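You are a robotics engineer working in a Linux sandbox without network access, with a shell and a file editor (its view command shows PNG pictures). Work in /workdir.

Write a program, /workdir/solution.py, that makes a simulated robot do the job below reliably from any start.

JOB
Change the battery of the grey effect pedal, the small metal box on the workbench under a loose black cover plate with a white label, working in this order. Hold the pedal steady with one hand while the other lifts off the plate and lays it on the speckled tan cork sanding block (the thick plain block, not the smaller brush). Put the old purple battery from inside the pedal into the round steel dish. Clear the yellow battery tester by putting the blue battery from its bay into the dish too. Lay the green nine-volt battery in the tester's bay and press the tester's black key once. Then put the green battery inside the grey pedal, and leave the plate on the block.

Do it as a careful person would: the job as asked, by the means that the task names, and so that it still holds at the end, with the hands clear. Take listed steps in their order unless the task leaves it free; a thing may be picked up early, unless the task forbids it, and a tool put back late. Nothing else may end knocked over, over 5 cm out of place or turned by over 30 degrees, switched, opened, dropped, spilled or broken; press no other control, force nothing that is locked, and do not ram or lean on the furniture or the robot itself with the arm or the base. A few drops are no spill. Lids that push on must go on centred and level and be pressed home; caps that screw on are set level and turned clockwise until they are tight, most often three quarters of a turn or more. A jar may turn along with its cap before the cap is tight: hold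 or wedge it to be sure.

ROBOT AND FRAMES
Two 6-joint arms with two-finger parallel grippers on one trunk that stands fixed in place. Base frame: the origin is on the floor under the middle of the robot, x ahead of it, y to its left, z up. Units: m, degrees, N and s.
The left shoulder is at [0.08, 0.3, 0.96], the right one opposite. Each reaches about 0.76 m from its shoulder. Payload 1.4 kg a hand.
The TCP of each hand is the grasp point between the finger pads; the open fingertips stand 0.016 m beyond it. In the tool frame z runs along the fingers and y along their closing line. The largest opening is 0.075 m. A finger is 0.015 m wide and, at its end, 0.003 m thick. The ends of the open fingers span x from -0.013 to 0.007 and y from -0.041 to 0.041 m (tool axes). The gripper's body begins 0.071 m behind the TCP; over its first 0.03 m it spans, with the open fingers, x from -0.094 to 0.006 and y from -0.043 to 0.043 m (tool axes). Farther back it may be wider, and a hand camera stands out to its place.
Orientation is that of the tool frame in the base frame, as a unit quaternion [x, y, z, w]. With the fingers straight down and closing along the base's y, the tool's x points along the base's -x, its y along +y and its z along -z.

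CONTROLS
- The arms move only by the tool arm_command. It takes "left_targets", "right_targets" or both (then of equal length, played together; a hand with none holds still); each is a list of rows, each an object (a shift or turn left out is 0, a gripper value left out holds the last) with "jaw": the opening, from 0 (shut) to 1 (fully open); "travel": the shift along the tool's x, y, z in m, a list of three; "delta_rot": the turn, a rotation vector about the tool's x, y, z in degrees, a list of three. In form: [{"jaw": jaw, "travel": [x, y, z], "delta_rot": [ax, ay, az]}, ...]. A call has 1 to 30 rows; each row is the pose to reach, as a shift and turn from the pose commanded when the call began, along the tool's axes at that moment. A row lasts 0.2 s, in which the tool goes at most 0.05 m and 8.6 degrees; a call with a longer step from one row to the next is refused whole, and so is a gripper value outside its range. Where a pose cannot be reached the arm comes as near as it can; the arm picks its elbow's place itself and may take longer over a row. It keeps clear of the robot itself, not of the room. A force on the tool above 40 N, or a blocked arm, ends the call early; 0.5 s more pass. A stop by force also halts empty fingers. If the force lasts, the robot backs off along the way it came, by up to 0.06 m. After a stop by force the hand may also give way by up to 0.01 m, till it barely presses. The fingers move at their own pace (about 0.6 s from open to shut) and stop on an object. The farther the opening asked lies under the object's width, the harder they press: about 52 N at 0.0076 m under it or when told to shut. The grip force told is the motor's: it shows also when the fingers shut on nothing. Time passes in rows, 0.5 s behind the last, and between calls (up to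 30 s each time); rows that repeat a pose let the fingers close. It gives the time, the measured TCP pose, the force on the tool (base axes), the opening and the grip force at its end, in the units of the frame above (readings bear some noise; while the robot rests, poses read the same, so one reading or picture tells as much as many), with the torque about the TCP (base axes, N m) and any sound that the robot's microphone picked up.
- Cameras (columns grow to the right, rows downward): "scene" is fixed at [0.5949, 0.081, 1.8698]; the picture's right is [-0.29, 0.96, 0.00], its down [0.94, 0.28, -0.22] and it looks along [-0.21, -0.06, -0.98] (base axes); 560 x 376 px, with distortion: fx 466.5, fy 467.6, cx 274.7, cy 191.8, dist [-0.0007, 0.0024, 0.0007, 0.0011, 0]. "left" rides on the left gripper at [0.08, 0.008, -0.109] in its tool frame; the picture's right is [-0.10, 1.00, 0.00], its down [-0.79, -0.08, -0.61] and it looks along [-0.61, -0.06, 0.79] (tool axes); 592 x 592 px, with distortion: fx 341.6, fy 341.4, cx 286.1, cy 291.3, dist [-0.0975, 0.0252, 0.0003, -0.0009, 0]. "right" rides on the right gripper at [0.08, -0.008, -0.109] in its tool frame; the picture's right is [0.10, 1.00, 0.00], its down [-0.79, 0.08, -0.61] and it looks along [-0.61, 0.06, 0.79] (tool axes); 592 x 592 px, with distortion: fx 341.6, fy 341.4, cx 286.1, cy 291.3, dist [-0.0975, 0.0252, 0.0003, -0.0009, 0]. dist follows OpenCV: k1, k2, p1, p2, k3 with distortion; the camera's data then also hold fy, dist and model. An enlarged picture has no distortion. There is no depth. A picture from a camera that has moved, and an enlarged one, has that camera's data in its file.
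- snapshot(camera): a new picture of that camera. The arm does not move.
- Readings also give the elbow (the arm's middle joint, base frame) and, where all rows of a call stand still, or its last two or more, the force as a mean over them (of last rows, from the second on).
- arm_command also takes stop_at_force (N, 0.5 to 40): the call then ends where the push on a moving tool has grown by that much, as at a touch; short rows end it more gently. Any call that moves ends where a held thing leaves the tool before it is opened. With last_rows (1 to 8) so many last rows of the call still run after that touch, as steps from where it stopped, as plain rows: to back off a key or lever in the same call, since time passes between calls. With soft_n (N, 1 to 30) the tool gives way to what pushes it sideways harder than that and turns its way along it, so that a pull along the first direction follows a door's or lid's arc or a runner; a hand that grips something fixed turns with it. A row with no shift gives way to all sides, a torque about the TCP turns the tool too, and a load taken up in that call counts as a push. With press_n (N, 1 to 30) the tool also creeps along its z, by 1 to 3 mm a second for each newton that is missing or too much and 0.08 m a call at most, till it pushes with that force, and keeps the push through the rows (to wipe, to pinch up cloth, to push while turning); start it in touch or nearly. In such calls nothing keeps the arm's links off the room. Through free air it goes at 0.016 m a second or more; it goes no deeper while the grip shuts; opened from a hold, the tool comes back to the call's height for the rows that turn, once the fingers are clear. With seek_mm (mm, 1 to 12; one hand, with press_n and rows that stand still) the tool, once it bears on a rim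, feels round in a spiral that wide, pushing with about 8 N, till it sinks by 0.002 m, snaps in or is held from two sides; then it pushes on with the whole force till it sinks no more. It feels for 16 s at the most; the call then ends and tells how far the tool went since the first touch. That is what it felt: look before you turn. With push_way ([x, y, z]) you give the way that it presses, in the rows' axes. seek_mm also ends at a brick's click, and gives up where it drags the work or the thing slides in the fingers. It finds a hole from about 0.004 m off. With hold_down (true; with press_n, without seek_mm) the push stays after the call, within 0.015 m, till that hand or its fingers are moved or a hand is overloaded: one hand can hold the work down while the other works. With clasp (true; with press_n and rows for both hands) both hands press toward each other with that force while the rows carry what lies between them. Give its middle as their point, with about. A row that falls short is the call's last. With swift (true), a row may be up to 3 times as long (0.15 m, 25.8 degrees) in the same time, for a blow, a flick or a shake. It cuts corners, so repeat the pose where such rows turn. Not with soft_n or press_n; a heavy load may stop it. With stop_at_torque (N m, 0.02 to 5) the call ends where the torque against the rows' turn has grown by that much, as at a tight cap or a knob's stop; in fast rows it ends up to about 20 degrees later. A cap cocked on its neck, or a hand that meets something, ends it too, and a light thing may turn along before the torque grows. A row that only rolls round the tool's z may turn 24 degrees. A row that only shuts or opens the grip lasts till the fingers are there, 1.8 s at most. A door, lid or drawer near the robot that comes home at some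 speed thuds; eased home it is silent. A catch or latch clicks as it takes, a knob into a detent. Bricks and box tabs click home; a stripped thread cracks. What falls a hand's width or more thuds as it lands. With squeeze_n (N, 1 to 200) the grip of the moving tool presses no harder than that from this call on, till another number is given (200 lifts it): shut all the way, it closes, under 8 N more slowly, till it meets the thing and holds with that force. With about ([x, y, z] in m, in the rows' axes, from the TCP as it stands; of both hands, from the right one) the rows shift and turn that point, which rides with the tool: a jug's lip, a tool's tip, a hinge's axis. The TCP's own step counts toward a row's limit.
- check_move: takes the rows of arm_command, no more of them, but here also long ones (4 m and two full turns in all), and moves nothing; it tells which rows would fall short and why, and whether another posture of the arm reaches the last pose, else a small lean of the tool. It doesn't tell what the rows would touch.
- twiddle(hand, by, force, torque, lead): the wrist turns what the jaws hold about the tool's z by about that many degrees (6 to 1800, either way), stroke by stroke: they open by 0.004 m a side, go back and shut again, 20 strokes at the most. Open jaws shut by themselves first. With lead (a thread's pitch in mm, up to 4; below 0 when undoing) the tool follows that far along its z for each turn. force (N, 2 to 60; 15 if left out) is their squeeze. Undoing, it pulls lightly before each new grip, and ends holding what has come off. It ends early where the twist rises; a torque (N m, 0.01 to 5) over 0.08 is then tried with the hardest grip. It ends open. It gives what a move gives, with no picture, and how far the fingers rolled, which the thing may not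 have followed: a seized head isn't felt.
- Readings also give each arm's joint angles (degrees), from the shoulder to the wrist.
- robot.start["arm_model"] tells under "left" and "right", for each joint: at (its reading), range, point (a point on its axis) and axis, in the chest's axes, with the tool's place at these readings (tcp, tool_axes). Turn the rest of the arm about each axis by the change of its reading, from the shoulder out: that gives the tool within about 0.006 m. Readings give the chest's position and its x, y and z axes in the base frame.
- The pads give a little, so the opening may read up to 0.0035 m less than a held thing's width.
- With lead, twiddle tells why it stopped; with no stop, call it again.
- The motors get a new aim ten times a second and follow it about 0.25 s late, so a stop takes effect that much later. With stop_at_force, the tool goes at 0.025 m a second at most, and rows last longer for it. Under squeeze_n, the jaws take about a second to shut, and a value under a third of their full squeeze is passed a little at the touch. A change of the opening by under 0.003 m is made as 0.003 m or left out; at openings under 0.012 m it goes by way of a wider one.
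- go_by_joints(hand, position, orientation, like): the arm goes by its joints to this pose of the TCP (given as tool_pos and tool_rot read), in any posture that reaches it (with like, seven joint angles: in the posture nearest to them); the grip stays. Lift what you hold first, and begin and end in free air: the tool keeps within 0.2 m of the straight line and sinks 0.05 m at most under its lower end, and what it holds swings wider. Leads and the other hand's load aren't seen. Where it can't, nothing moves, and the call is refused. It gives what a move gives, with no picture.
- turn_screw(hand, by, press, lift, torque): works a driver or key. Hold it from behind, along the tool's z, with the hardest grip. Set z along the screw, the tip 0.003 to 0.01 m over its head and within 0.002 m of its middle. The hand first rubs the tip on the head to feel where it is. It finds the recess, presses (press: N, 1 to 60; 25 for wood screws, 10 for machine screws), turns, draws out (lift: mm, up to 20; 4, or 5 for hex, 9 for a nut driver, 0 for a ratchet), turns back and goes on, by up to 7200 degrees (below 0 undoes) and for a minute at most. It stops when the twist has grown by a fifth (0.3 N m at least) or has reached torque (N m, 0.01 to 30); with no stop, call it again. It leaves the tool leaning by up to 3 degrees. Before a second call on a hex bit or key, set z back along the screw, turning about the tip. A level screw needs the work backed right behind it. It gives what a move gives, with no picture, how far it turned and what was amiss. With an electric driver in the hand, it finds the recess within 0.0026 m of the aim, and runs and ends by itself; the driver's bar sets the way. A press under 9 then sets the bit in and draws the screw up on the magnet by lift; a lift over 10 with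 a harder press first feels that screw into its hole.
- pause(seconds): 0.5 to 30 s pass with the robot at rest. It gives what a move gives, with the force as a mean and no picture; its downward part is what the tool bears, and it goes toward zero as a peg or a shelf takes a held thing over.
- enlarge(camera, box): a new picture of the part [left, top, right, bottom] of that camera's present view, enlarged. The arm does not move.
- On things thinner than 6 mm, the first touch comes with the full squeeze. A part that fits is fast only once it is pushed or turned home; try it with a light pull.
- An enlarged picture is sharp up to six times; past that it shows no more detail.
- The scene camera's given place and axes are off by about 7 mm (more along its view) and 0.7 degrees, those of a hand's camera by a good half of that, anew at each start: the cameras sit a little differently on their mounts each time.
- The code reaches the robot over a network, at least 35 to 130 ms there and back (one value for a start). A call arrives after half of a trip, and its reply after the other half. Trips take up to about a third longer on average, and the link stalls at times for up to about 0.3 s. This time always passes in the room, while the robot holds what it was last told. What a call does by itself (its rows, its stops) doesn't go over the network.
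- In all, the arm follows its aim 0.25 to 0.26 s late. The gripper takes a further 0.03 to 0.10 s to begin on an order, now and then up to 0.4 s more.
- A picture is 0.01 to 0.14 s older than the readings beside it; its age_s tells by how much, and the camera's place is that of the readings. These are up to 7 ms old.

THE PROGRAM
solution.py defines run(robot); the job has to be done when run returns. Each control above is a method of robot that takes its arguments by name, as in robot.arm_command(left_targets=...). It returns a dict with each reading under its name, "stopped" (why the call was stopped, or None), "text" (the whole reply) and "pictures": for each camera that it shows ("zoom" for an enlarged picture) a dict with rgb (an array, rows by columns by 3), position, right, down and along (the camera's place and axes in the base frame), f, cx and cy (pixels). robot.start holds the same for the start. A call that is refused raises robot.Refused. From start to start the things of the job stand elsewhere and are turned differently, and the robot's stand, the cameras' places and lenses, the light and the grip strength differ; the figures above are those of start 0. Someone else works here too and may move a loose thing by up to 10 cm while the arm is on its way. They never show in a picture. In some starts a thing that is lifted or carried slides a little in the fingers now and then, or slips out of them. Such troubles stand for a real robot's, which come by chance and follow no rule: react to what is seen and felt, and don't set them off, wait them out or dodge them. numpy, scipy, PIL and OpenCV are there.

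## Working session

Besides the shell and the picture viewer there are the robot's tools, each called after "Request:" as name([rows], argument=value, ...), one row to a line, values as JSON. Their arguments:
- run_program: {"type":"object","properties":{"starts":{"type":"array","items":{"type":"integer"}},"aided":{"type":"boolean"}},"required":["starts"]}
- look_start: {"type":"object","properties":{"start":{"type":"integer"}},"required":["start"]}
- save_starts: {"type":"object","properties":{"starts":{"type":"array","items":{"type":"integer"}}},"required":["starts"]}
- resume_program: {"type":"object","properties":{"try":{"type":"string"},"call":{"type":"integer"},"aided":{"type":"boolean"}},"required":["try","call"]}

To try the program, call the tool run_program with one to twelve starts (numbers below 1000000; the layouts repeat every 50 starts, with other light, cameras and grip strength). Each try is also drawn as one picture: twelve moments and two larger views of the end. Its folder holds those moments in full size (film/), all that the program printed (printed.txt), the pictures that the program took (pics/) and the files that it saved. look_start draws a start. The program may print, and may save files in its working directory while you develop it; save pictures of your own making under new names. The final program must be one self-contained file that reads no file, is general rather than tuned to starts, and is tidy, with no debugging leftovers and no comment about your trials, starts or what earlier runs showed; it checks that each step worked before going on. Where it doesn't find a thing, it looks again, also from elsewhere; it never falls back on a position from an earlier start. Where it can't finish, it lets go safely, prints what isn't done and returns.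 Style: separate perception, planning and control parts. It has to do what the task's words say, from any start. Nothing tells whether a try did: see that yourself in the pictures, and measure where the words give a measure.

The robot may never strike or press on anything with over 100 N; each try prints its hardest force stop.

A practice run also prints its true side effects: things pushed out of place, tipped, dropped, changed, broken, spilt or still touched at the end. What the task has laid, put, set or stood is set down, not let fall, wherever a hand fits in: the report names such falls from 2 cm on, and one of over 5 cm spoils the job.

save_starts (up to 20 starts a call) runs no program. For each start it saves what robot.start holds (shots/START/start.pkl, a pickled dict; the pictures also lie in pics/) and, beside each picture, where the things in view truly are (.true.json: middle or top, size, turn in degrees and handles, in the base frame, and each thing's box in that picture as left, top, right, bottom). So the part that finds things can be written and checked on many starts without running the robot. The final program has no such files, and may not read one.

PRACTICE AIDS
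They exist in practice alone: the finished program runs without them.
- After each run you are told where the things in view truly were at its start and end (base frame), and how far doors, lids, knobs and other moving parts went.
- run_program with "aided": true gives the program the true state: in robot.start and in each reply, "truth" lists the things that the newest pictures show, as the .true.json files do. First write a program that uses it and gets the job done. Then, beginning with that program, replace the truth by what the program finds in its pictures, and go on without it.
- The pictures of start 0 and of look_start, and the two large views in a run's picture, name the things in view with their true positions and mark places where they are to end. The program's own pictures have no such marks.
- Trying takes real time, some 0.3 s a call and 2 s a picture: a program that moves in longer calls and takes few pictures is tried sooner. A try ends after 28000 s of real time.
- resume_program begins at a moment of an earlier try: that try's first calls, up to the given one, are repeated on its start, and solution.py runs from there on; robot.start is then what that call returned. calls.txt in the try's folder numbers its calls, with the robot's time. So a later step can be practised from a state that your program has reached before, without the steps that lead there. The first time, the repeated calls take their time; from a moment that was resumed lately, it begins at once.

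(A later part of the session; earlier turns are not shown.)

View /workdir/runs/034_start107/film.png

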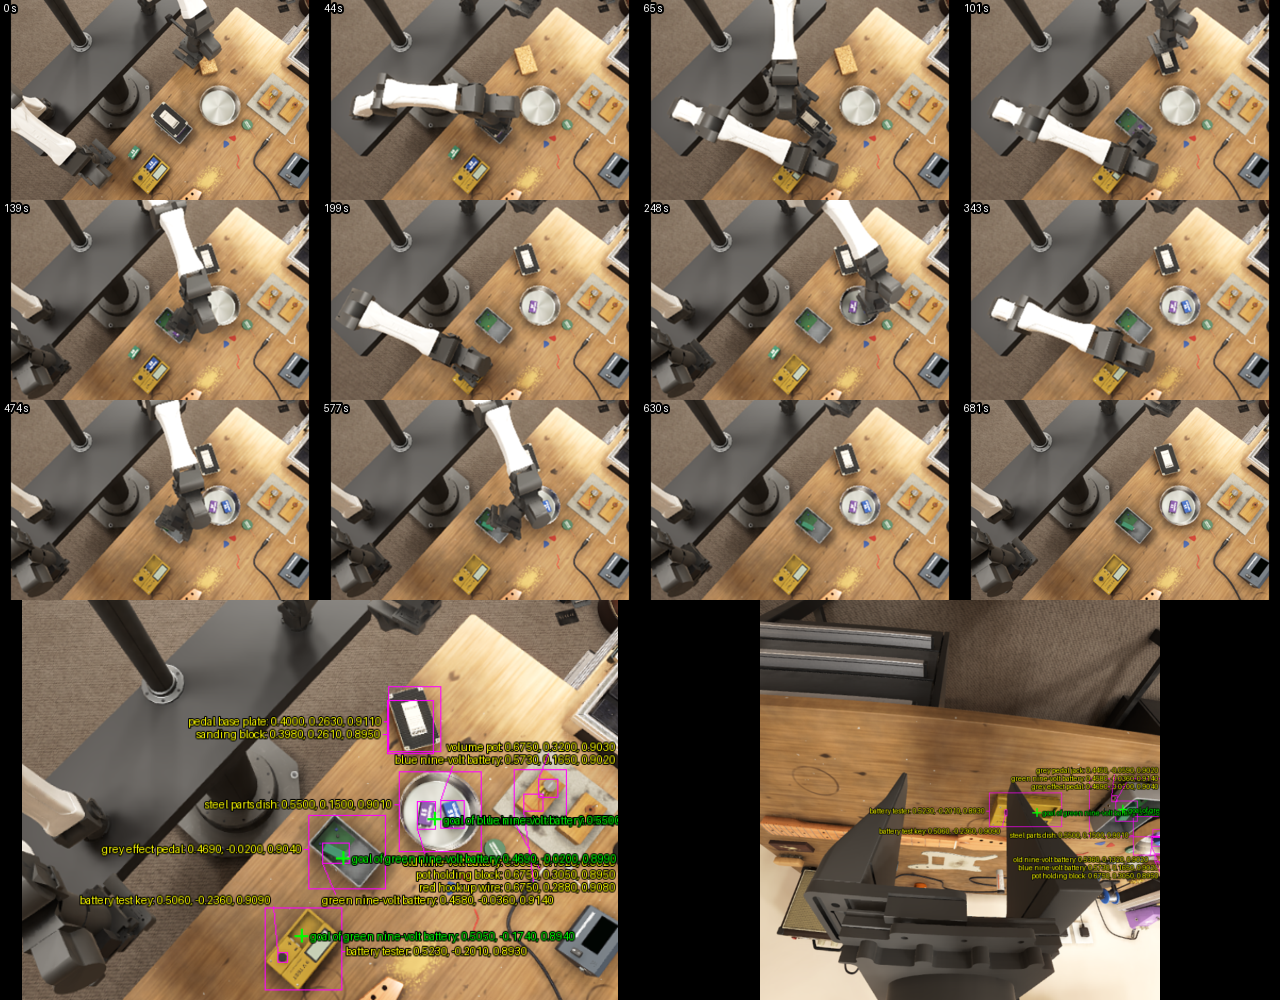

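```bash
cd /workdir; sed -n 259,392p runs/034_start107/trace.txt | cut -c1-230
```

```text
 plan 0.4s ('right green battery cost 4.03 at [ 500.5 -163.1  923.5] yaw 4 pitch 30 roll -0 open 68', '->', 'pedal', '')
   #175 t=313 right rows=1 jaw=68.0 [ 498.3 -177.5 1006.3] w=68.2 g=0 F= [2.7 0.3 1.8]
 approach right green battery cost 4.03 at [ 500.5 -163.1  923.5] yaw 4 pitch 30 roll -0 open 68
   #176 t=315 right rows=4  [ 505.1 -173.5  956.7] w=68.2 g=0 F= [5.1 0.7 1. ]
  look #177 right 0.8s/m50 corr [-1.8 -0.9  0.9 -0.3 -0.2 -0. ] ped 0.90/113 e[-2.  11.4  0. ]1 | tes 0.84/211 e[-2.4 10.9  0. ]-0 | dis? 0.46/29 e[-3.3 10.  -0. ] | gre 0.93/36 e[-1.6 11.1  0.4]0
   #178 t=317 right rows=4  [ 505.5 -175.8  930. ] w=68.2 g=0 F= [-4.6 -1.6  0.3]
  look #179 right 0.7s/m49 corr [-0.5  1.5  0.6 -0.1 -0.   0. ] ped 0.85/97 e[-1.8 11.3  0. ]0 | tes 0.81/195 e[-2.4 10.4  0. ]-0 | gre 0.93/35 e[-1.4 10.5  0.4]0
  steer miss [-1.6 -0.9 -1.3  0. ] angle 0.2
   #180 t=319 right rows=2  [ 504.8 -176.7  929. ] w=68.2 g=0 F= [-5.  -0.9 -0.6]
   #181 t=320 right rows=2  [ 504.7 -176.5  929. ] w=68.2 g=0 F= [-1.9 -1.2 -0.2]
   #182 t=320 right rows=2  [ 504.7 -176.6  929. ] w=68.2 g=0 F= [0.5 0.2 0.4]
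   #183 t=322 right rows=2  [ 504.6 -176.6  929. ] w=68.2 g=0 F= [-0.4  0.9 -0.2]
  look #184 right 0.8s/m48 corr [ 0.   0.2 -0.1 -0.   0.  -0. ] ped 0.86/97 e[-2.  11.2  0. ]0 | tes 0.80/193 e[-2.4 10.3  0. ]0 | gre 0.89/35 e[-1.2 10.5  0.3]0
  steer miss [-1.1  0.1 -0.2 -0.1] angle 0.5
   #185 t=324 right rows=4  [ 507.2 -176.7  918.8] w=67.9 g=0 F= [-0.6  0.4  2.6]
  lowered; off by [2.3 0.9 0.6] (np.float64(0.0029751670496869706), np.float64(0.0015082776501043431)) {}
   #186 t=325 right rows=1 jaw=0.0 [ 509.5 -177.7  918.8] w=44.0 g=52 F= [0.8 0.6 3.1]
   #187 t=326 right rows=3  [ 509.4 -179.1  936.7] w=44.0 g=52 F= [-0.4  0.8 -2.3]
  look #188 right 0.7s/m47 corr [-0.9 -0.6 -0.1 -0.   0.  -0.1] ped 0.88/87 e[-1.9 11.3  0. ]0 | tes 0.87/94 e[-2.7 10.8  0. ]-0 | gre* 0.94/39 e[-0.9 10.3  0.3]2
     grip [10.6 -0.7 18.7]  yaw 4 pitch 30 roll -1 load tilt [-1.1 -1.9]
 approach right pedal cost 2.66 at [495.3  -7.2 929. ] yaw 1 pitch 32 roll -2 open 52
   #189 t=330 right rows=12  [503.  -28.6 976.4] w=0.0 g=40 F= [-0.9 -0.3  0.3] stopped=stopped in row 11 (right hand): the held thing left the tool; the commanded pose is now the measured one stopped in row 11 (right hand)=the he
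   #190 t=331 right rows=1 jaw=0.0 [503.  -28.6 976.4] w=0.0 g=40 F= [ 0.3 -1.2 -1.6]
PRINT Trying again: the green battery slipped out of the right hand.
MOVE green battery
INSPECT green battery
   #191 t=333 right rows=5  [ 481.9  -37.4 1002.3] w=0.0 g=40 F= [-0.5 -0.1 -3.8]
  look #192 right 8.9s/m23 corr [-0.3  1.7 -2.1  0.  -0.5 -0.2] ped 0.90/226 e[-2.7 10.5  0. ]0 | tes 0.87/107 e[-2.1 11.3  0. ]0 | dis 0.80/180 e[-3.   9.7 -0. ] | pur? 0.52/25 e[-3.1  9.2  0.2]0 | blu 0.80/30 e[-5.4  6.4  1.3]-2
   #193 t=343 right rows=5  [ 521.7 -128.7  995.4] w=0.0 g=40 F= [-11.9  -4.2  -6.6]
  look #194 right 1.0s/m17 corr [ 1.1 -1.3  0.6  0.   0.   0. ] ped 0.94/151 e[-2.7 10.4  0. ]0 | tes 0.90/199 e[-2.4 12.   0. ]0 | dis 0.69/88 e[-3.1  9.4 -0. ] | gre 0.98/39 e[-2.2  7.3  0.5]180
 plan 0.1s ('right green battery cost 3.95 at [ 534.1 -112.5  904.9] yaw 93 pitch 45 roll 0 open 40', '->', 'pedal', '')
   #195 t=346 right rows=1 jaw=40.0 [ 521.6 -128.7  995.7] w=40.0 g=0 F= [-1.3 -0.8 -0.8]
 approach right green battery cost 3.95 at [ 534.1 -112.5  904.9] yaw 93 pitch 45 roll 0 open 40
   #196 t=350 right rows=18  [ 539.9 -125.3  957. ] w=40.0 g=0 F= [ 0.6 -0.1  0.9]
  look #197 right 1.2s/m12 corr [-0.8 -0.6 -0.6  0.4 -0.1  0.1] ped 0.77/248 e[-2.6 10.7  0. ]0 | tes 0.90/124 e[-2.1 11.5  0. ]0 | dis 0.74/109 e[-3.1  9.3 -0. ] | pur? 0.01/13 e[-3.1  9.2  0.2]0 | gre 0.98/25 e[-2.3  7.6  0.5]18
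   #198 t=353 right rows=4  [ 539.9 -125.6  933.9] w=40.0 g=0 F= [-4.9 -0.2 -0.4]
  look #199 right 0.8s/m11 corr [ 0.1  0.1 -0.  -0.1 -0.1  0. ] ped 0.62/159 e[-2.7 10.6  0. ]0 | tes 0.85/135 e[-2.2 11.6  0. ]-0 | gre 0.99/15 e[-2.2  7.6  0.5]180
  steer miss [ 0.5  1.5 -2.2  0.2] angle 0.7
   #200 t=355 right rows=5  [ 539.6 -122.8  916.5] w=40.0 g=0 F= [ 0.4 -0.6  0.1]
  lowered; off by [ 0.   1.4 -1.2] () {'slack': inf}
  look #201 right 2.0s/m15 corr [ 1.2 -1.7 -0.3 -0.2 -0.1 -0. ] ped 0.55/138 e[-3.4 10.9  0. ]0 | tes 0.76/140 e[-2.4 12.4  0. ]-0 | gre? 0.59/11 e[-2.2  7.6  0.5]180
  steer miss [1.2 0.4 1.5 0.1] angle 0.8
   #202 t=358 right rows=2  [ 535.5 -124.   911.2] w=40.0 g=0 F= [ 1.4  0.3 -0.1]
   #203 t=359 right rows=2  [ 539.1 -123.4  916. ] w=40.0 g=0 F= [-5.7 -1.4 -2.1]
  look #204 right 1.8s/m16 corr [-0.3  0.1  0.3 -0.  -0.   0. ] ped 0.54/137 e[-3.2 11.   0. ]-0 | tes 0.76/140 e[-2.3 12.3  0. ]-0 | gre? 0.49/11 e[-2.2  7.6  0.5]180
  steer miss [0.4 0.8 1.7 0.1] angle 0.9
   #205 t=362 right rows=4  [ 537.6 -122.6  901.4] w=40.0 g=0 F= [4.4 0.6 0.8]
  lowered; off by [-1.2 -0.  -2.3] (0.0, np.float64(0.002666666666675699)) {}
   #206 t=364 right rows=1 jaw=0.0 [ 537.7 -122.3  900. ] w=24.8 g=52 F= [ 6.6 -0.4  1.3]
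   #207 t=365 right rows=6  [ 535.2 -122.3  935.8] w=24.8 g=52 F= [-3.5 -0.7 -0.5]
  look #208 right 0.9s/m11 corr [-0.4 -0.   0.1  0.1 -0.  -0. ] ped 0.61/144 e[-3.  10.8  0. ]0 | tes 0.87/135 e[-2.3 12.5  0. ]-0 | gre* 0.73/25 e[-2.7  8.1 -0. ]179
     grip [ 3.5 -0.2 13.5]  yaw 93 pitch 44 roll 0 load tilt [ 0.8 -0.4]
 approach right pedal cost 0.23 at [494.8 -16.1 916.6] yaw 91 pitch 45 roll -0 open 30
   #209 t=369 right rows=9  [502.6 -27.4 956.8] w=0.0 g=40 F= [0.7 0.7 0.6] stopped=stopped in row 9 (right hand): the held thing left the tool; the commanded pose is now the measured one stopped in row 9 (right hand)=the held thi
   #210 t=370 right rows=1 jaw=0.0 [502.6 -27.4 956.9] w=0.0 g=40 F= [ 1.2  0.2 -0.8]
PRINT Trying again: the green battery slipped out of the right hand.
MOVE green battery
INSPECT green battery
   #211 t=373 right rows=15  [ 480.2  -29.2 1009. ] w=0.0 g=40 F= [2.6 1.3 0. ]
  look #212 right 6.0s/m20 corr [ 0.5  1.2 -0.4 -0.1  0.1 -0.1] ped 0.87/202 e[-2.8 10.1  0. ]0 | tes 0.86/105 e[-2.3 11.5  0. ]-1 | dis 0.79/180 e[-3.4  9.5 -0. ] | pur 0.65/29 e[-3.1  9.9  0.2]-0 | blu 0.80/30 e[-5.4  6.5  1.3]-
 plan 5.6s ('right green battery cost 4.27 at [503.2 -46.3 945.8] yaw 86 pitch 60 roll 14 open 68', '->', 'bench', (np.float64(0.6809191668069905), array([ 0.6, -0.1]), 0))
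   #213 t=386 right rows=1 jaw=68.0 [ 479.5  -29.3 1010.8] w=68.5 g=0 F= [-1.8 -1.3 -2.3]
 approach right green battery cost 4.27 at [503.2 -46.3 945.8] yaw 86 pitch 60 roll 14 open 68
   #214 t=390 right rows=15  [509.  -58.7 975.2] w=68.5 g=0 F= [6.1 0.  2. ]
  look #215 right 2.6s/m25 corr [-1.   0.4 -1.5  0.4 -0.  -0.1] ped 0.75/199 e[-2.6 10.   0. ]1 | dis? 0.41/5 e[-3.4  9.5 -0. ] | blu? 0.31/16 e[-5.4  6.5  1.3]-2 | gre? 0.17/39 e[-6.4  5.7  9. ]-86
PRINT Trying again: the green battery is not where it was.
   #216 t=394 right rows=2  [507.9 -59.  976.1] w=68.5 g=0 F= [-5.2 -0.4 -1.8]
   #217 t=399 right rows=25  [ 272.  -349.6 1059. ] w=68.5 g=0 F= [ 2.6 -0.4  2. ]
  survey #218 5.7s pla 0.73/206 e[-5.2  7.9  0.4]1 | ped 0.88/221 e[-2.6 10.   0. ]1 | tes 0.76/176 e[-2.3 11.5  0. ]-1 | dis 0.97/180 e[-3.4  9.5 -0. ] | pur 0.98/40 e[-3.1  9.9  0.2]-0 | blu 0.90/39 e[-5.4  6.5  1.3]-2 | gre 0.7
MOVE green battery
INSPECT green battery
   #219 t=410 right rows=21  [ 476.7  -52.3 1025.2] w=68.5 g=0 F= [-3.6 -1.7 -3.1]
  look #220 right 5.2s/m28 corr [-0.2  0.2  2.3 -0.4 -0.1 -0.1] ped 0.92/196 e[-3.  10.3  0. ]0 | tes 0.89/153 e[-2.  11.2  0. ]0 | dis 0.83/171 e[-3.4  9.4 -0. ] | pur 0.61/27 e[-2.9 10.   0.3]-0 | blu 0.82/30 e[-5.5  6.5  1.3]-2
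 plan 5.9s ('right green battery cost 5.15 at [502.9 -47.8 947. ] yaw 85 pitch 60 roll -0 open 40', '->', 'bench', (np.float64(0.6770485525778516), array([ 0.6, -0.1]), 0))
   #221 t=422 right rows=1 jaw=40.0 [ 479.4  -51.4 1025.3] w=40.3 g=0 F= [0.5 0.  0.5]
 approach right green battery cost 5.15 at [502.9 -47.8 947. ] yaw 85 pitch 60 roll -0 open 40
   #222 t=426 right rows=16  [509.3 -61.1 976.4] w=40.3 g=0 F= [5.3 1.  1.4]
  look #223 right 2.4s/m33 corr [ 0.2  0.1 -1.   0.4  0.1  0.2] ped 0.76/249 e[-2.3 10.3  0. ]1 | dis 0.98/27 e[-3.2  9.1 -0. ] | blu? 0.25/20 e[-5.5  6.5  1.3]-2 | gre 0.28/50 e[-2.2 10.7 -0.2]-1
   #224 t=429 right rows=3  [507.4 -60.5 963. ] w=40.3 g=0 F= [-4.3 -0.8  0.3]
  look #225 right 1.8s/m34 corr [ 1.1 -0.6  0.4 -0.1 -0.1 -0. ] ped 0.65/190 e[-2.8 10.7  0. ]1 | blu? 0.00/18 e[-5.5  6.5  1.3]-2 | gre 0.01/50 e[-2.5 10.7 -0.3]-1
  steer miss [ 1.3  1.1 -2.7  0.1] angle 0.5
   #226 t=432 right rows=2  [504.7 -59.4 959.9] w=40.3 g=0 F= [-4.3  0.  -1.2]
   #227 t=433 right rows=2  [504.7 -59.3 959.9] w=40.3 g=0 F= [-5.2 -1.1 -0.4]
   #228 t=434 right rows=2  [505.  -59.7 959.9] w=40.3 g=0 F= [-4.5 -1.1 -1.6]
   #229 t=435 right rows=2  [505.  -59.6 960. ] w=40.3 g=0 F= [-3.2 -1.3 -0.4]
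  look #230 right 2.2s/m34 corr [ 0.   0.1 -0.5 -0.1 -0.  -0. ] ped 0.58/155 e[-2.8 10.6  0. ]1 | blu? 0.00/16 e[-5.5  6.5  1.3]-2 | gre 0.01/42 e[-2.6 10.8 -0.3]-1
  steer miss [-1.1  0.5  0.9  0. ] angle 0.8
   #231 t=439 right rows=4  [506.3 -59.  946.9] w=40.3 g=0 F= [-0.1 -1.6  0.8]
  lowered; off by [0.  0.2 1.6] (0.0, np.float64(0.0032121073731993985)) {}
   #232 t=440 right rows=1 jaw=0.0 [505.9 -59.  945.5] w=24.8 g=52 F= [-3.8 -1.7  0. ]
   #233 t=442 right rows=6  [506.3 -58.9 982. ] w=0.0 g=36 F= [ 0.1  0.6 -2.6] stopped=stopped in row 6 (right hand): the held thing left the tool; the commanded pose is now the measured one stopped in row 6 (right hand)=the held 
   #234 t=442 right rows=1 jaw=0.0 [506.7 -59.3 981.6] w=0.0 g=36 F= [-0.2  0.5  0.5]
PRINT Trying again: the green battery slipped out of the right hand.
   #235 t=444 right rows=3  [506.1 -59.5 994.2] w=0.0 g=36 F= [-2.1 -1.1 -1.2]
MOVE green battery
INSPECT green battery
   #236 t=447 right rows=15  [ 477.8  -51.4 1050.3] w=0.0 g=36 F= [-3.6 -3.4 -2.5]
  look #237 right 6.1s/m19 corr [-1.   0.2  0.7 -0.1 -0.1 -0.1] ped 0.92/187 e[-3.   9.9  0. ]0 | tes 0.89/152 e[-1.7 11.2  0. ]0 | dis 0.77/180 e[-3.4  9.3 -0. ] | pur 0.74/35 e[-2.9  9.7  0.2]-0 | blu 0.78/34 e[-5.   7.2  1.4]-2
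   #238 t=455 right rows=4  [ 410.2  -37.  1038.8] w=0.0 g=36 F= [3.9 3.  3.6]
  look #239 right 5.8s/m15 corr [ 0.8  0.1 -0.9 -0.  -0.   0.1] pla 0.91/125 e[-4.5  8.   0.4]0 | ped 0.94/243 e[-2.8 10.   0. ]1 | tes 0.82/175 e[-2.  11.1  0. ]1 | dis 0.84/140 e[-4.   8.9 -0. ] | pur 0.62/31 e[-3.4  9.9  0.2]-0
 plan 2.5s ('left green battery cost 4.40 at [463.1 -16.9 926. ] yaw -75 pitch 38 roll -5 open 62', '->', 'bench', (np.float64(0.809044294465523), array([ 0.4, -0.1]), 0))
   #240 t=464 left rows=1 jaw=62.0 [ 275.2  330.  1059.2] w=61.7 g=0 F= [-0.7 -0.8 -0.3]
 approach left green battery cost 4.40 at [463.1 -16.9 926. ] yaw -75 pitch 38 roll -5 open 62
   #241 t=469 right rows=21  [ 273.  -349.  1058.9] w=0.0 g=36 F= [1.5 0.5 1.8]
   #242 t=474 left rows=23  [473.5 -25.1 965.1] w=61.7 g=0 F= [-3.6  1.3 -0.9]
  look #243 left 4.5s/m35 corr [ 1.2  0.4 -2.7 -0.  -0.  -0.1] ped 0.87/240 e[-3.   9.4  0. ]1 | tes 0.84/167 e[-2.1 11.7  0. ]-0 | gre? 0.27/39 e[ 4.9 13.3 -6.5]-0
   #244 t=480 left rows=3  [472.4 -25.1 952.8] w=61.7 g=0 F= [-3.3  1.1 -1. ]
  look #245 left 4.7s/m35 corr [ 0.3 -0.4  0.   0.   0.  -0.1] ped 0.86/230 e[-3.   9.1  0. ]1 | tes 0.85/155 e[-2.2 12.3  0. ]0 | gre? 0.25/36 e[ 4.9 13.3 -6.5]-0
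  steer miss [-4.5 -1.7 -1.5 -0.1] angle 0.7
   #246 t=486 left rows=2  [471.1 -23.8 951.5] w=61.7 g=0 F= [ 4.1 -1.6  0.7]
   #247 t=487 left rows=2  [464.9 -22.  950.2] w=61.7 g=0 F= [ 7.4 -4.3  1.4]
   #248 t=488 left rows=2  [464.8 -22.1 950. ] w=61.7 g=0 F= [-2.   0.8 -2.1]
   #249 t=489 left rows=2  [465.1 -21.6 950.1] w=61.7 g=0 F= [ 0.5  0.6 -0.6]
   #250 t=490 left rows=2  [464.9 -21.8 950.2] w=61.7 g=0 F= [ 0.9 -2.1 -0.5]
  look #251 left 5.0s/m33 corr [-0.1 -0.6 -0.3 -0.   0.  -0. ] ped 0.89/226 e[-3.1  9.   0. ]1 | tes 0.85/121 e[-1.7 13.3 -0. ]-0 | gre? 0.55/23 e[-2.2  3.8 -9.5]-2
PRINT Trying again: the green battery is not where it was.
   #252 t=496 left rows=2  [462.4 -21.8 954.1] w=61.7 g=0 F= [ 2.7 -2.1  0.3]
   #253 t=501 left rows=25  [ 275.8  329.1 1060.1] w=61.7 g=0 F= [3.  0.  1.6]
  survey #254 4.8s pla 0.73/206 e[-4.5  8.   0.4]0 | ped 0.90/235 e[-3.1  9.   0. ]1 | tes 0.76/176 e[-1.7 13.3 -0. ]-0 | dis 0.97/180 e[-4.   8.9 -0. ] | pur 0.98/40 e[-3.4  9.9  0.2]-0 | blu 0.89/39 e[-5.   7.2  1.4]-2 | gre 0.4
MOVE green battery
INSPECT green battery
   #255 t=511 right rows=21  [ 439.9  -43.5 1014.9] w=0.0 g=37 F= [-5.7 -4.6 -3.1]
  look #256 right 7.2s/m19 corr [-0.4  0.2  0.6  0.1  0.   0.1] pla 0.83/65 e[-4.3  8.3  0.4]0 | ped 0.93/243 e[-2.8 10.   0. ]1 | tes 0.84/172 e[-2.  11.2 -0. ]1 | blo 0.73/27 e[-2.5 10.5  0. ]-0 | dis 0.79/180 e[-4.   9.4 -0. ] 
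 plan 6.2s ('right green battery cost 8.91 at [460.  -23.9 927.8] yaw 15 pitch 19 roll 5 open 22', '->', 'bench', (np.float64(0.8214400963281097), array([ 0.4, -0.1]), 0))
   #257 t=526 right rows=1 jaw=22.0 [ 440.3  -43.5 1015.2] w=22.0 g=0 F= [ 0.  -0.8  0.1]
 approach right green battery cost 8.91 at [460.  -23.9 927.8] yaw 15 pitch 19 roll 5 open 22
   #258 t=527 right rows=3  [464.6 -38.  961. ] w=22.0 g=0 F= [-5.2 -3.6 -2.3]
  look #259 right 5.6s/m24 corr [ 0.7  0.3  0.2 -0.1 -0.   0. ] ped 0.89/206 e[-2.7 10.1  0. ]1 | tes 0.83/109 e[-2.2 11.3 -0. ]1 | dis 0.87/142 e[-3.9  9.5 -0. ] | pur? 0.40/24 e[-3.4  9.9  0.2]-0 | blu 0.65/28 e[-6.   6.7  1.2]-
   #260 t=534 right rows=2  [464.3 -37.4 952.1] w=22.0 g=0 F= [-5.1 -2.6 -0.9]
  look #261 right 5.5s/m20 corr [ 0.4  0.2 -0.1 -0.1  0.   0.1] ped 0.87/199 e[-2.3 10.2  0. ]1 | tes 0.84/106 e[-2.5 12.  -0. ]-1 | dis 0.87/133 e[-3.7  9.4 -0. ] | pur? 0.40/24 e[-3.4  9.9  0.2]-0 | blu 0.74/28 e[-6.8  5.9  1. ]
PRINT Trying again: the green battery is not where it was.
   #262 t=545 right rows=24  [ 273.8 -350.1 1057.1] w=22.0 g=0 F= [1.2 0.6 1.7]
  survey #263 5.1s pla 0.73/206 e[-4.3  8.3  0.4]0 | ped 0.89/236 e[-2.3 10.2  0. ]1 | tes 0.76/176 e[-2.5 12.  -0. ]-1 | dis 0.97/180 e[-3.7  9.4 -0. ] | pur 0.98/40 e[-3.4  9.9  0.2]-0 | blu 0.89/39 e[-6.8  5.9  1. ]-2 | gre? 0.
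MOVE green battery
```

```bash
cd /workdir; cat src/62_hand.py; sed -n 1,200p src/20_shapes.py
```

```text
# ======================================================================================
# Control: a hand with its camera
# ======================================================================================

class Hand:
    """Moves a gripper in true coordinates, and knows what it holds."""

    def __init__(self, robot, side):
        self.robot, self.side, self.sign = robot, side, 1 if side == "left" else -1
        self.drive = Drive(robot, side)
        self.calibration = Calibration(self.drive.model)
        self.mount = self.drive.tool.inverse() @ View(robot.start["pictures"][side]).pose
        self.gains = None
        self.load = self.grip = self.firm_grip = None

    @property
    def pose(self):
        return self.calibration.pose(self.drive.q)

    def balls(self):
        balls = hand_balls(round(self.drive.opening, 3), self.sign)
        if self.load is None:
            return balls
        load = self.load.shape.balls
        return np.vstack([balls, np.c_[self.grip.local(load[:, :3]), load[:, 3]]])

    def tip_balls(self):
        """The points of the fingers and of their load."""
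        balls = self.balls()
        return balls[balls[:, 3] == 0]

    def obstacle(self, pose=None, opening=None):
        """This hand as a thing to keep away from, as it is or as it will be."""
        q = self.drive.q if pose is None else self.calibration.solve(pose)[0]
        return Thing(f"{self.side} hand", hand_shape(opening or self.drive.opening, self.sign),
                     self.calibration.pose(q), self.drive.model.spine(q))

    # Seeing

    def calibrate_mount(self):
        """Fix the camera's place on the hand by where it sees the fingertips."""
        reply = self.robot.enlarge(camera=self.side, box=[156, 150, 426, 420])
        view = View(reply["pictures"]["zoom"])
        view.pose = self.drive.tool.inverse() @ view.pose
        fingers = Thing("fingers", fingers_shape(self.drive.opening), Pose())
        fit = Fit(view, spread(4.5 * MM, 0.35), [(fingers, spread(0, 0))]).search()
        if fit.quality(fingers) < 0.65:
            return False
        self.mount = fit.camera
        return True

    def view(self):
        picture = self.robot.snapshot(camera=self.side)["pictures"][self.side]
        view = View(picture, 1.0 if self.gains is None else self.gains)
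        view.pose = self.pose @ self.mount
        balls = hand_balls(round(self.drive.opening, 3), self.sign)
        x, y, z, radius = balls.T
        fingers, body = radius == 0, (radius > 0) & (x < 0) & (z > -0.1)
        for part in (fingers & (y > 0), fingers & (y < 0), body):
            view.cover(self.pose(balls[part, :3]), balls[part, 3] + 1.5 * MM)
        if self.gains is None:
            self.gains = view.balance()
        return view

    def check_grip(self, view, others):
        """Measure how the load sits in the fingers: it may slide and swing between them."""
        load = self.load.at(self.pose @ self.firm_grip.inverse())
        slopes = np.kron(np.eye(2), self.pose.R)
        slopes[:3, 3:] = np.cross(self.pose.R.T, load.pose.p - self.pose(TIP)).T
        # One picture tells distances worst, so the pick may have been off along the line of sight.
        depth, fits = np.r_[unit(load.pose.p - view.pose.p) * 2 * MM, 0, 0, 0], []
        for slide, swing in ((1.2 * MM, 2), (5 * MM, 12)):
            play = np.diag(np.r_[slide, 0.8 * MM, slide, np.radians([1.5, swing, 1.5])] ** 2)
            doubt = slopes @ play @ slopes.T + np.outer(depth, depth)
            fits.append(Fit(view, spread(0, 0), [(load, doubt)], others).search(12, 2))
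            if fits[0].quality(load) > 0.88 and fits[0].cost < 12:
                break
        firm, loose = (fit.quality(load) - 0.01 * fit.cost for fit in (fits[0], fits[-1]))
        fit = fits[-1] if loose > firm + 0.12 else fits[0]
        if fit.quality(load) > 0.5:
            self.load.pose = fit.pose_of(load)
            self.grip = self.load.pose.inverse() @ self.pose
            if fit is not fits[0]:
                self.firm_grip = self.grip

    def hide_in(self, view):
        """Mark this arm as hiding part of another camera's picture."""
        joints, balls = self.drive.model.forward(self.drive.q)[1], self.balls()
        for k in range(1, 4):
            view.cover(joints[k:k + 2], np.full(2, 0.045))
        x, _, z, _ = balls.T
        for part in (z > -0.06, (z <= -0.06) & (x < 0), x >= 0.02):
            view.cover(self.pose(balls[part, :3]), balls[part, 3] + 4 * MM)

    # Moving

    def angles(self, pose):
        q, margin = self.calibration.solve(pose)
        if margin < 0.5:
            raise Mishap(f"the {self.side} arm does not reach there")
        return q

    def follow(self, path, speed, free=True):
        """Go through joint waypoints. Near full stretch the arm is given time to come to rest."""
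        ends = Pose.stack([self.pose, self.calibration.pose(path[-1])])
        dwell = 5 if self.calibration.spare(ends).min() < 8 else 0
        stopped = self.drive.follow(path, speed, free, dwell)
        if self.load is not None:
            self.load.pose = self.pose @ self.grip.inverse()
            if stopped:
                self.drive.jaws(0.0)
            if not self.has_load():
                lost = self._let_go(TUMBLED)
                raise Slip(f"the {lost.name} slipped out of the {self.side} hand", lost)
        if stopped:
            raise Blocked(f"the {self.side} arm stopped ({stopped})", self)

    def go(self, pose, speed=0.06, free=True):
        """Move the tool along a straight line."""
        count = math.ceil(max(self.pose.gap(pose)[0], MM) / 0.025)
        way = [self.angles(self.pose.toward(pose, (k + 1) / count)) for k in range(count)]
        self.follow(way, speed, free)

    def rise(self, by, speed=0.06):
        """Straight up as far as the arm reaches, else up at the shoulder."""
        goal = self.pose.raised(by)
        if self.calibration.solve(goal)[1] > 2 and self.calibration.spare(goal) > 5:
            self.go(goal, speed)
        else:
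            self.follow([self.drive.q - np.eye(6)[1] * by / 0.008], speed)

    def miss(self, goal):
        """How far a goal is off: across the fingers, along them, in height and in heading."""
        across = unit(goal.R[:, 1] * [1, 1, 0])
        error, along = goal.p - self.pose.p, np.cross(across, Z)
        return np.array([error @ across, error @ along, error[2],
                         math.degrees(math.asin(self.pose.R[:, 1] @ along))])

    def trim(self, goal, tolerance):
        """Small sideways corrections, made at the wrist, where friction matters least."""
        across, scale = unit(goal.R[:, 1] * [1, 1, 0]), np.array([1 / MM, 1 / MM, 0.3 / MM, 1])
        axes = np.array([across, np.cross(across, Z), Z])
        gain, last, height = 0.9, np.zeros(4), self.miss(goal)[2]
        for _ in range(4):
            miss = self.miss(goal) - [0, 0, height, 0]
            if (np.abs(miss) < 0.6 * np.array([tolerance, 1.5 * tolerance, np.inf, 1.2])).all():
                return
            if miss * scale @ last < -0.5 * last @ last:
                gain /= 2
            last, slopes = miss * scale, self.drive.model.slopes(self.drive.q)[1][:, 3:]
            slopes = scale[:, None] * np.vstack([axes @ slopes[:3], np.degrees(slopes[5])])
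            step = np.linalg.solve(slopes.T @ slopes + 0.05 * np.eye(3), slopes.T @ last)
            step = np.r_[0, 0, 0, gain * np.clip(step, -2, 2)]
            self.follow([self.drive.q + step], 0.03, free=False)

    def steer(self, goal, tolerance):
        """Bring the tool closer to a goal; tells whether it was there already."""
        miss, angle = np.abs(self.miss(goal)), self.pose.gap(goal)[1]
        allowed = tolerance, 1.5 * tolerance + 0.5 * MM, 4 * MM, 1.2 + tolerance / MM / 2
        if (miss < allowed).all() and angle < 4:
            return True
        if miss[:3].max() > 4 * MM or angle > 3:
            self.go(goal)
        self.trim(goal, tolerance)
        return False

    def lower(self, point, push=0.0, slack=2 * MM):
        """Down to a point in the present attitude; gives how far above it the tool ends.

        The arm is soft: aiming `push` lower only makes sure of a touch.
        """
        R, extra, short = self.pose.R, 0.0, np.inf
        for _ in range(3):
            self.go(Pose(point - Z * (push + extra), R), 0.025, free=False)
            last, short = short, self.pose.p[2] - point[2]
            if short < slack or last - short < 2 * MM:
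                break
            extra = min(short, 5 * MM)
        return short

    # Gripping

    def _let_go(self, doubt):
        thing, self.load, self.grip, self.firm_grip = self.load, None, None, None
        thing.held, thing.handled, thing.doubt, thing.trust = False, True, doubt, 0.0
        return thing

    def open(self, opening):
        if self.load is not None:
            self._let_go(TOUCHED)
            self.drive.jaws(opening, relax=True)
        elif abs(opening - self.drive.opening) > 1.5 * MM:
            self.drive.jaws(opening)

    def has_load(self):
        return -7 * MM < self.drive.opening - width_at(self.load, self.grip) < 4 * MM

    def take(self, thing, squeeze):
        """Shut the fingers on a thing."""
        opening = self.drive.opening
        self.drive.jaws(0.0, squeeze)
        self.load, self.grip = thing, seated(thing.pose.inverse() @ self.pose)
        if not self.has_load():
            self._let_go(TUMBLED)
            self.drive.jaws(opening)
            raise Mishap(f"the {self.side} hand missed the {thing.name}")
        # A battery held by its ends is shorter where the fingers are over its terminals.
        missing = max(0.0, width_at(thing, self.grip) - self.drive.opening - MM)
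        self.grip = self.firm_grip = self.grip.shifted(-X * abs(self.grip.R[0, 1]) * missing / 2)
        thing.held = True


# ======================================================================================
# Models: the looks and shapes of the things and of the hand (mm, about each thing's middle)
# ======================================================================================

def _chroma(weights):
    return lambda rgb: 3 * (rgb @ np.float32(weights)) / (rgb.sum(-1) + 45)


def _light(rgb):
    return rgb.mean(-1) / (0.35 * rgb.mean() + 35)


def _cork(rgb):
    """Brightness with the dark specks of cork filled in."""
    return cv2.morphologyEx(_light(rgb), cv2.MORPH_CLOSE,
                            cv2.getStructuringElement(cv2.MORPH_ELLIPSE, (7, 7)))


def _speckle(rgb):
    """Where a tan surface is rough in all directions, as cork is and wood grain is not."""
    shade, bends = np.log(rgb[..., 2] + 20), []
    for step in ((2, 0), (0, 2), (1, 1), (1, -1)):
        beside = np.roll(shade, step, (0, 1)) + np.roll(shade, np.negative(step), (0, 1))
        bends.append(cv2.GaussianBlur(np.abs(2 * shade - beside), (0, 0), 1.5))
    rough, tan = np.min(bends, 0), ramp(CHANNELS["warm"](rgb), 0.3, 0.6)
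    usual = np.median(rough[tan >= min(0.5, tan.max())])
    mask = cv2.morphologyEx(np.float32(ramp(rough / (usual + 1e-6), 1.7, 3.0) * tan),
                            cv2.MORPH_CLOSE, np.ones((7, 7)))
    mask = cv2.erode(cv2.medianBlur(mask, 5), np.ones((3, 3)))
    return cv2.GaussianBlur(mask, (0, 0), 0.8) + 0.5 * _cork(rgb)


# Picture channels, each scaled so that a clear edge is a step of about 1.
CHANNELS = {
    "light": _light,
    "log light": lambda rgb: np.log(rgb.sum(-1) + 45),
    "cork": _cork,
    "speckle": _speckle,
    "backdrop": lambda rgb: (2 * rgb[..., 0] - rgb[..., 2]) / (0.7 * rgb.mean() + 70),
    "warm": _chroma([2.0, 0.0, -2.0]),
    "yellow": _chroma([0.0, 2.0, -2.0]),
    "green": _chroma([-1.0, 1.3, -0.3]),
    "blue": _chroma([-0.7, -0.3, 1.0]),
    "purple": _chroma([0.4, -1.8, 1.4]),
}
CHANNEL_NAMES = list(CHANNELS)

# The bench's wood (red, green, blue), and each battery's range of hue and least saturation.
WOOD = np.array([1.25, 1.0, 0.71])
TINTS = {"green": (128, 190, 0.10), "blue": (205, 237, 0.22), "purple": (243, 320, 0.15)}


def tint(rgb, colour):
    """How much each pixel has of a battery's colour, from 0 to 1."""
    hue, saturation, value = np.moveaxis(cv2.cvtColor(rgb, cv2.COLOR_RGB2HSV), -1, 0)
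    low, high, least = TINTS[colour]
    return (ramp(saturation * value / (value + 12), 0.6 * least, 1.4 * least)
            * ramp(hue, low - 5, low + 5) * ramp(hue, high + 5, high - 5))


# The floor of the tester's bay, the top of its key, and the floor of the pedal's compartment.
BAY, KEY, COMPARTMENT = np.array([(-27, -18, 1), (35, -18.2, 18), (29, 0, -8)]) * MM


def within(xs, ys):
    return lambda x, y: (x >= xs[0]) & (x <= xs[1]) & (y >= ys[0]) & (y <= ys[1])


def around(half_x, half_y):
    return within((-half_x, half_x), (-half_y, half_y))


def disc(radius):
    return lambda x, y: np.hypot(x, y) <= radius


class Shape:
    """What a thing looks like (edges, patches on its top) and the room that it takes (boxes)."""

    STEP = 3.0

    def __init__(self, period=180, colour=None):
        """`period`: the turn (degrees) after which the top view is about the same again."""
        self.period, self.colour = period, colour
        self.twins = [Pose()] + [Pose(X * -3 * MM * bool(colour), turn(Z, 180))] * (period == 180)
        self.rows, self.patches, self.boxes = [], [], []
        self.side_rows = self.middles = self.halves = self.extent = self.foot = self.balls = None

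    def edge(self, a, b, face, side, channel, sign, radius=None):
        a, b = np.array(a, float), np.array(b, float)
        count = max(1, round(np.linalg.norm(b - a) / self.STEP))
        for share in (np.arange(count) + 0.5) / count:
            self.rows.append(np.r_[(a + (b - a) * share) * MM, unit(b - a), face, side,
                                   -1.0 if radius is None else radius * MM,
                                   CHANNEL_NAMES.index(channel), sign])
        return self

    def line(self, a, b, z, channel, sign):
        """A level line; the channel changes by `sign` from its left to its right."""
        side = unit(np.array([b[1] - a[1], a[0] - b[0], 0.0]))
        return self.edge((*a, z), (*b, z), Z, side, channel, sign)

    def rectangle(self, xs, ys, z, channel, sign, corner=1.0):
        """A level rectangle; the channel changes by `sign` from inside to outside."""
        corners = np.array([(xs[0], ys[0]), (xs[1], ys[0]), (xs[1], ys[1]), (xs[0], ys[1])], float)
        for a, b in zip(corners, np.roll(corners, -1, 0)):
            self.line(a + unit(b - a) * corner, b - unit(b - a) * corner, z, channel, sign)
        return self

    def circle(self, x, y, z, radius, channel, sign):
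        count = int(np.clip(2 * np.pi * radius / self.STEP, 10, 90))
        angles = np.linspace(0, 2 * np.pi, count + 1)
        ring = np.c_[x + radius * np.cos(angles), y + radius * np.sin(angles)]
        for a, b in zip(ring, ring[1:]):
            self.line(a, b, z, channel, sign)
        return self

    def socket(self, middle, radius):
        """A dark round hole in a wall that faces -y."""
        ring = [turn(Y, angle)[:, 0] for angle in range(0, 361, 36)]
        for a, b in zip(ring, ring[1:]):
            self.edge(middle + radius * a, middle + radius * b, -Y, unit(a + b), "light", 1)
        return self

    def outline(self, xs, ys, zs, radius, channel, sign, corner=None):
        """The silhouette of a box with rounded edges (`corner`: radius of the upright ones)."""
        limits, axes = np.array([xs, ys, zs], float), np.eye(3)
        corner = radius if corner is None else corner
        for k in range(3):
            i, j = (k + 1) % 3, (k + 2) % 3
            r, trim = (corner, radius) if k == 2 else (radius, corner)
            for si, sj in itertools.product((-1, 1), repeat=2):
                a = np.zeros(3)
                a[i], a[j] = limits[i, int(si > 0)] - si * r, limits[j, int(sj > 0)] - sj * r
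                self.edge(a + axes[k] * (limits[k, 0] + trim), a + axes[k] * (limits[k, 1] - trim),
                          axes[i] * si, axes[j] * sj, channel, sign, r)
        return self

    def patch(self, look, weight, area, hole=None):
        """Part of the top view that has (weight > 0) or lacks a look; areas test x, y."""
        self.patches.append((look, weight, area, hole or (lambda x, y: x != x)))
        return self

    def box(self, xs, ys, zs):
        self.boxes.append(np.array([xs, ys, zs], float).T * MM)
        return self

    def done(self):
        self.rows = np.array(self.rows)
        boxes = np.array(self.boxes).reshape(-1, 2, 3)
        self.middles, self.halves = boxes.mean(1), (boxes[:, 1] - boxes[:, 0]) / 2
        self.extent, self.foot = np.abs(boxes).max((0, 1), initial=0), -boxes[..., 2].min(initial=0)
        grid = np.mgrid[-1:1:9j, -1:1:5j, -1:1:2j].reshape(3, -1).T
        self.balls = np.c_[grid * self.extent, np.zeros(len(grid))]
        return self

    def distance(self, points):
        """Signed distance of points (in the thing's frame) from its solid parts."""
        over = np.abs(points[:, None] - self.middles) - self.halves
        return (np.linalg.norm(np.maximum(over, 0), axis=2) + np.minimum(over.max(2), 0)).min(1)

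    def blocks(self, eye, points, swell):
        """Which of the sight lines from eye to points pass through the solid parts, swollen."""
        ray = (points - eye)[:, None]
        ray = np.where(np.abs(ray) < 1e-9, 1e-9, ray)
        core = np.maximum(self.halves + swell, 0.2 * MM)
        a, b = (self.middles - core - eye) / ray, (self.middles + core - eye) / ray
        enter, leave = np.minimum(a, b).max(2), np.maximum(a, b).min(2)
        return ((enter < leave) & (enter > 0) & (enter < 1)).any(1)


class DishShape(Shape):
    RIM, FLOOR, TOP, BOTTOM, WALL = 75.0, 62.0, 21.0, -7.5, 5.0

    def distance(self, points):
        flat, half = np.c_[np.hypot(points[:, 0], points[:, 1]), points[:, 2]] / MM, self.WALL / 2
        section = np.array([(0, self.BOTTOM - half), (self.FLOOR + half, self.BOTTOM - half),
                            (self.RIM - half, self.TOP - half)])
        nearest = []
        for a, way in zip(section, np.diff(section, axis=0)):
            share = np.clip((flat - a) @ way / (way @ way), 0, 1)
            nearest.append(np.linalg.norm(flat - a - share[:, None] * way, axis=1))
        return (np.min(nearest, 0) - half) * MM

    def blocks(self, eye, points, swell):
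        heights = np.linspace(self.BOTTOM + 1, self.TOP - 1, 12) * MM
        share = (heights - eye[2]) / np.minimum(points[:, 2:] - eye[2], -1e-6)
        reach = np.linalg.norm(eye[:2] + share[..., None] * (points - eye)[:, None, :2], axis=2)
        inside = reach < np.linspace(self.FLOOR + 1.5, self.RIM - 3, 12) * MM
        return (inside & (share < 1)).any(1) & (~inside & (share < 1)).any(1)


def plate_shape():
    shape = Shape().rectangle((-35, 35), (-15.7, 15.7), 2.8, "light", -1)
    for s in (1, -1):
        shape.line((-50 * s, -34.8 * s), (50 * s, -34.8 * s), 1.8, "light", 1)
        shape.line((58.8 * s, -25.5 * s), (58.8 * s, 25.5 * s), 1.8, "light", 1)
    for sx, sy in itertools.product((1, -1), repeat=2):
        shape.circle(54.8 * sx, 30.8 * sy, 1.5, 1.6, "light", 1)
    shape.patch("dark", 0.7, around(56, 32), around(38, 19)).patch("dark", -0.5, around(33, 13))
```

```bash
cd /workdir; sed -n 200,300p src/20_shapes.py; R=runs/034_start107; ls $R | grep "v2[3-9]"; python3 dev/mont.py view/a.png 3 0.7 $R/v237_right.jpg $R/v239_right.jpg $R/v243_left.jpg $R/v251_left.jpg $R/v256_right.jpg $R/v261_right.jpg
```

```text
    shape.patch("dark", 0.7, around(56, 32), around(38, 19)).patch("dark", -0.5, around(33, 13))
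    shape.patch("pale", 0.3, around(33, 13)).patch("dark", -0.3, around(70, 46), around(62, 38))
    return shape.box((-60, 60), (-36, 36), (-1.5, 1.5)).done()


def pedal_shape():
    """Seen from low down, the sockets in its side tell how far off it is."""
    shape = Shape().outline((-61, 61), (-37, 37), (-11, 24), 0.8, "warm", 1, corner=6)
    shape.rectangle((-58, 58), (-34, 34), 24, "light", 1, corner=4)
    side = Shape().socket((8, -37.5, 0), 3.1).socket((-4, -37.5, 0), 1.9)
    side.socket((-24, -40, -2), 2.4)
    shape.side_rows = np.array(shape.rows + side.rows)
    for s in (1, -1):
        shape.box(sorted((58 * s, 61 * s)), (-37, 37), (-11, 24))
        shape.box((-61, 61), sorted((34 * s, 37 * s)), (-11, 24))
    shape.patch("wood", -1, around(59, 35)).patch("wood", 1, around(78, 54), around(66, 42))
    shape.box((-32, -16), (-43, -37), (-10, 6))
    return shape.box((-61, 61), (-37, 37), (-11, -8)).box((-55, 55), (-31, 31), (-24, -11)).done()


def tester_shape():
    shape = Shape(360).rectangle((-48.5, 1.5), (8.6, 30.6), 13.6, "light", -1)
    shape.rectangle((-51.8, 4.8), (6.1, 33), 13.4, "yellow", 1, corner=2)
    shape.circle(35, -18.2, 17, 7.8, "yellow", 1)
    shape.outline((-59.6, 60.1), (-40.3, 39.7), (-11, 13), 2.5, "yellow", -1)
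    # Along the bay and the key the case is lower than its overall box.
    shape.rows = [r for r in shape.rows if r[12] < 0 or r[1] > 0 or r[2] < 0]
    shape.patch("yellow", 1, around(58, 38), within((-56, 6), (-36, 34)))
    shape.patch("yellow", -0.5, within((-50, 3), (7, 32)))
    shape.patch("yellow", -0.7, around(72, 52), around(63, 43))
    shape.box((-60, 60), (-40, 40), (-13, 1)).box((-60, 60), (-1, 40), (1, 13))
    shape.box((1, 60), (-35, -1), (1, 13)).box((27, 43), (-26, -10), (13, 18))
    return shape.box((-60, 18), (-40, -35), (1, 9)).box((-60, -55), (-35, -1), (1, 9)).done()


def block_shape():
    """From above its bright top tells best, from low down its rough silhouette."""
    side = Shape().outline((-55, 55), (-31, 31), (-15, 15), 2.0, "speckle", -1)
    # Smooth sandpaper covers the lower part of the long sides.
    side.rows = [r for r in side.rows if r[2] > 0 or abs(r[4]) > 0.5]
    for s in (1, -1):
        side.edge((-53, 31 * s, 2), (53, 31 * s, 2), s * Y, -Z, "speckle", -1)
    shape = Shape().rectangle((-54.5, 54.5), (-30.5, 30.5), 14, "cork", -1, corner=4)
    shape.side_rows = np.array(side.rows)
    shape.patch("speckled", 1, around(52, 28)).patch("speckled", -1, around(70, 46), around(59, 35))
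    return shape.box((-55, 55), (-31, 31), (-15, 15)).done()


def dish_shape():
    shape = DishShape(1).circle(0, 0, DishShape.TOP, DishShape.RIM + 0.5, "warm", 1)
    shape.patch("pale", 1, disc(72)).patch("pale", -1, disc(92), disc(78))
    return shape.box((-75, 75), (-75, 75), (-21, 21)).done()


def battery_shape(colour):
    """The terminals are at the +x end, the print on the +z face."""
    shape = Shape(colour=colour).outline((-24, 20.9), (-12.9, 12.9), (-8.6, 8.6), 2.0, colour, -1)
    shape.patch(colour, 1.3, within((-23, 20), (-12, 12)))
    shape.patch(colour, -1.3, within((-34, 31), (-23, 23)), within((-26, 23), (-15, 15)))
    return shape.box((-24, 24), (-13, 13), (-8.5, 8.5)).done()


def fingers_shape(opening):
    """The outlines of both fingertips as the hand's camera sees them, in the tool frame."""
    shape = Shape()
    shape.STEP = 1.2
    for s in (1, -1):
        def at(x, y, z):
            return x, s * (opening / MM / 2 + y), z
        for a, b, side in ((at(6.5, 3.2, 13), at(6.5, 6.8, -12), s * Y),
                           (at(6.0, 0.3, 15.8), at(6.0, 2.5, 15.8), Z),
                           (at(5.0, 0, 16), at(-4, 0, 16), -s * Y),
                           (at(-6, 0, 15), at(-28, 0.5, -9), -s * Y)):
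            shape.edge(a, b, X, side, "backdrop", 1)
    return shape.done()


def finger_section(z):
    """Back edge (x) and thickness of a finger at z along the tool, in mm."""
    return (np.interp(z, [-55, -48, -32, 16], [-94, -72, -49, -5]),
            np.interp(z, [-62, -14, 16], [23, 7, 3]))


@functools.lru_cache(64)
def hand_balls(opening, side):
    """Balls (x, y, z, radius) that cover a hand, in its tool frame; the fingers are points."""
    half, balls = opening / MM / 2, []
    for z in (*np.arange(16, -21, -3), -26, -33, -40, -48, -55, -62, -71):
        back, thick = finger_section(z)
        for x, y, s in itertools.product(np.linspace(6.5, back, 3 if z > -10 else 5),
                                         (0, thick), (1, -1)):
            balls.append((x, s * (half + y), z, 0))
    balls += [(x, y, -84, 16) for x in np.linspace(-80, -8, 5) for y in np.linspace(-34, 34, 4)]
    balls += [(-44, 0, z, 36) for z in (-115, -145, -175, -205)]
    balls += [(x, 0, -124, 12) for x in (0, 20, 40, 60)] + [(88, 8 * side, -122, 22)]
    return np.array(balls) * MM


def hand_shape(opening, side):
    """A hand as boxes, for the other hand to keep away from."""
    half, shape = opening / MM / 2, Shape()
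v230_right.jpg
v237_right.jpg
v239_right.jpg
v243_left.jpg
v245_left.jpg
v251_left.jpg
v254_scene.jpg
v256_right.jpg
v259_right.jpg
v261_right.jpg
v263_scene.jpg
v265_right.jpg
v269_left.jpg
v271_scene.jpg
v273_right.jpg
v277_left.jpg
v279_scene.jpg
v281_right.jpg
v284_right.jpg
```

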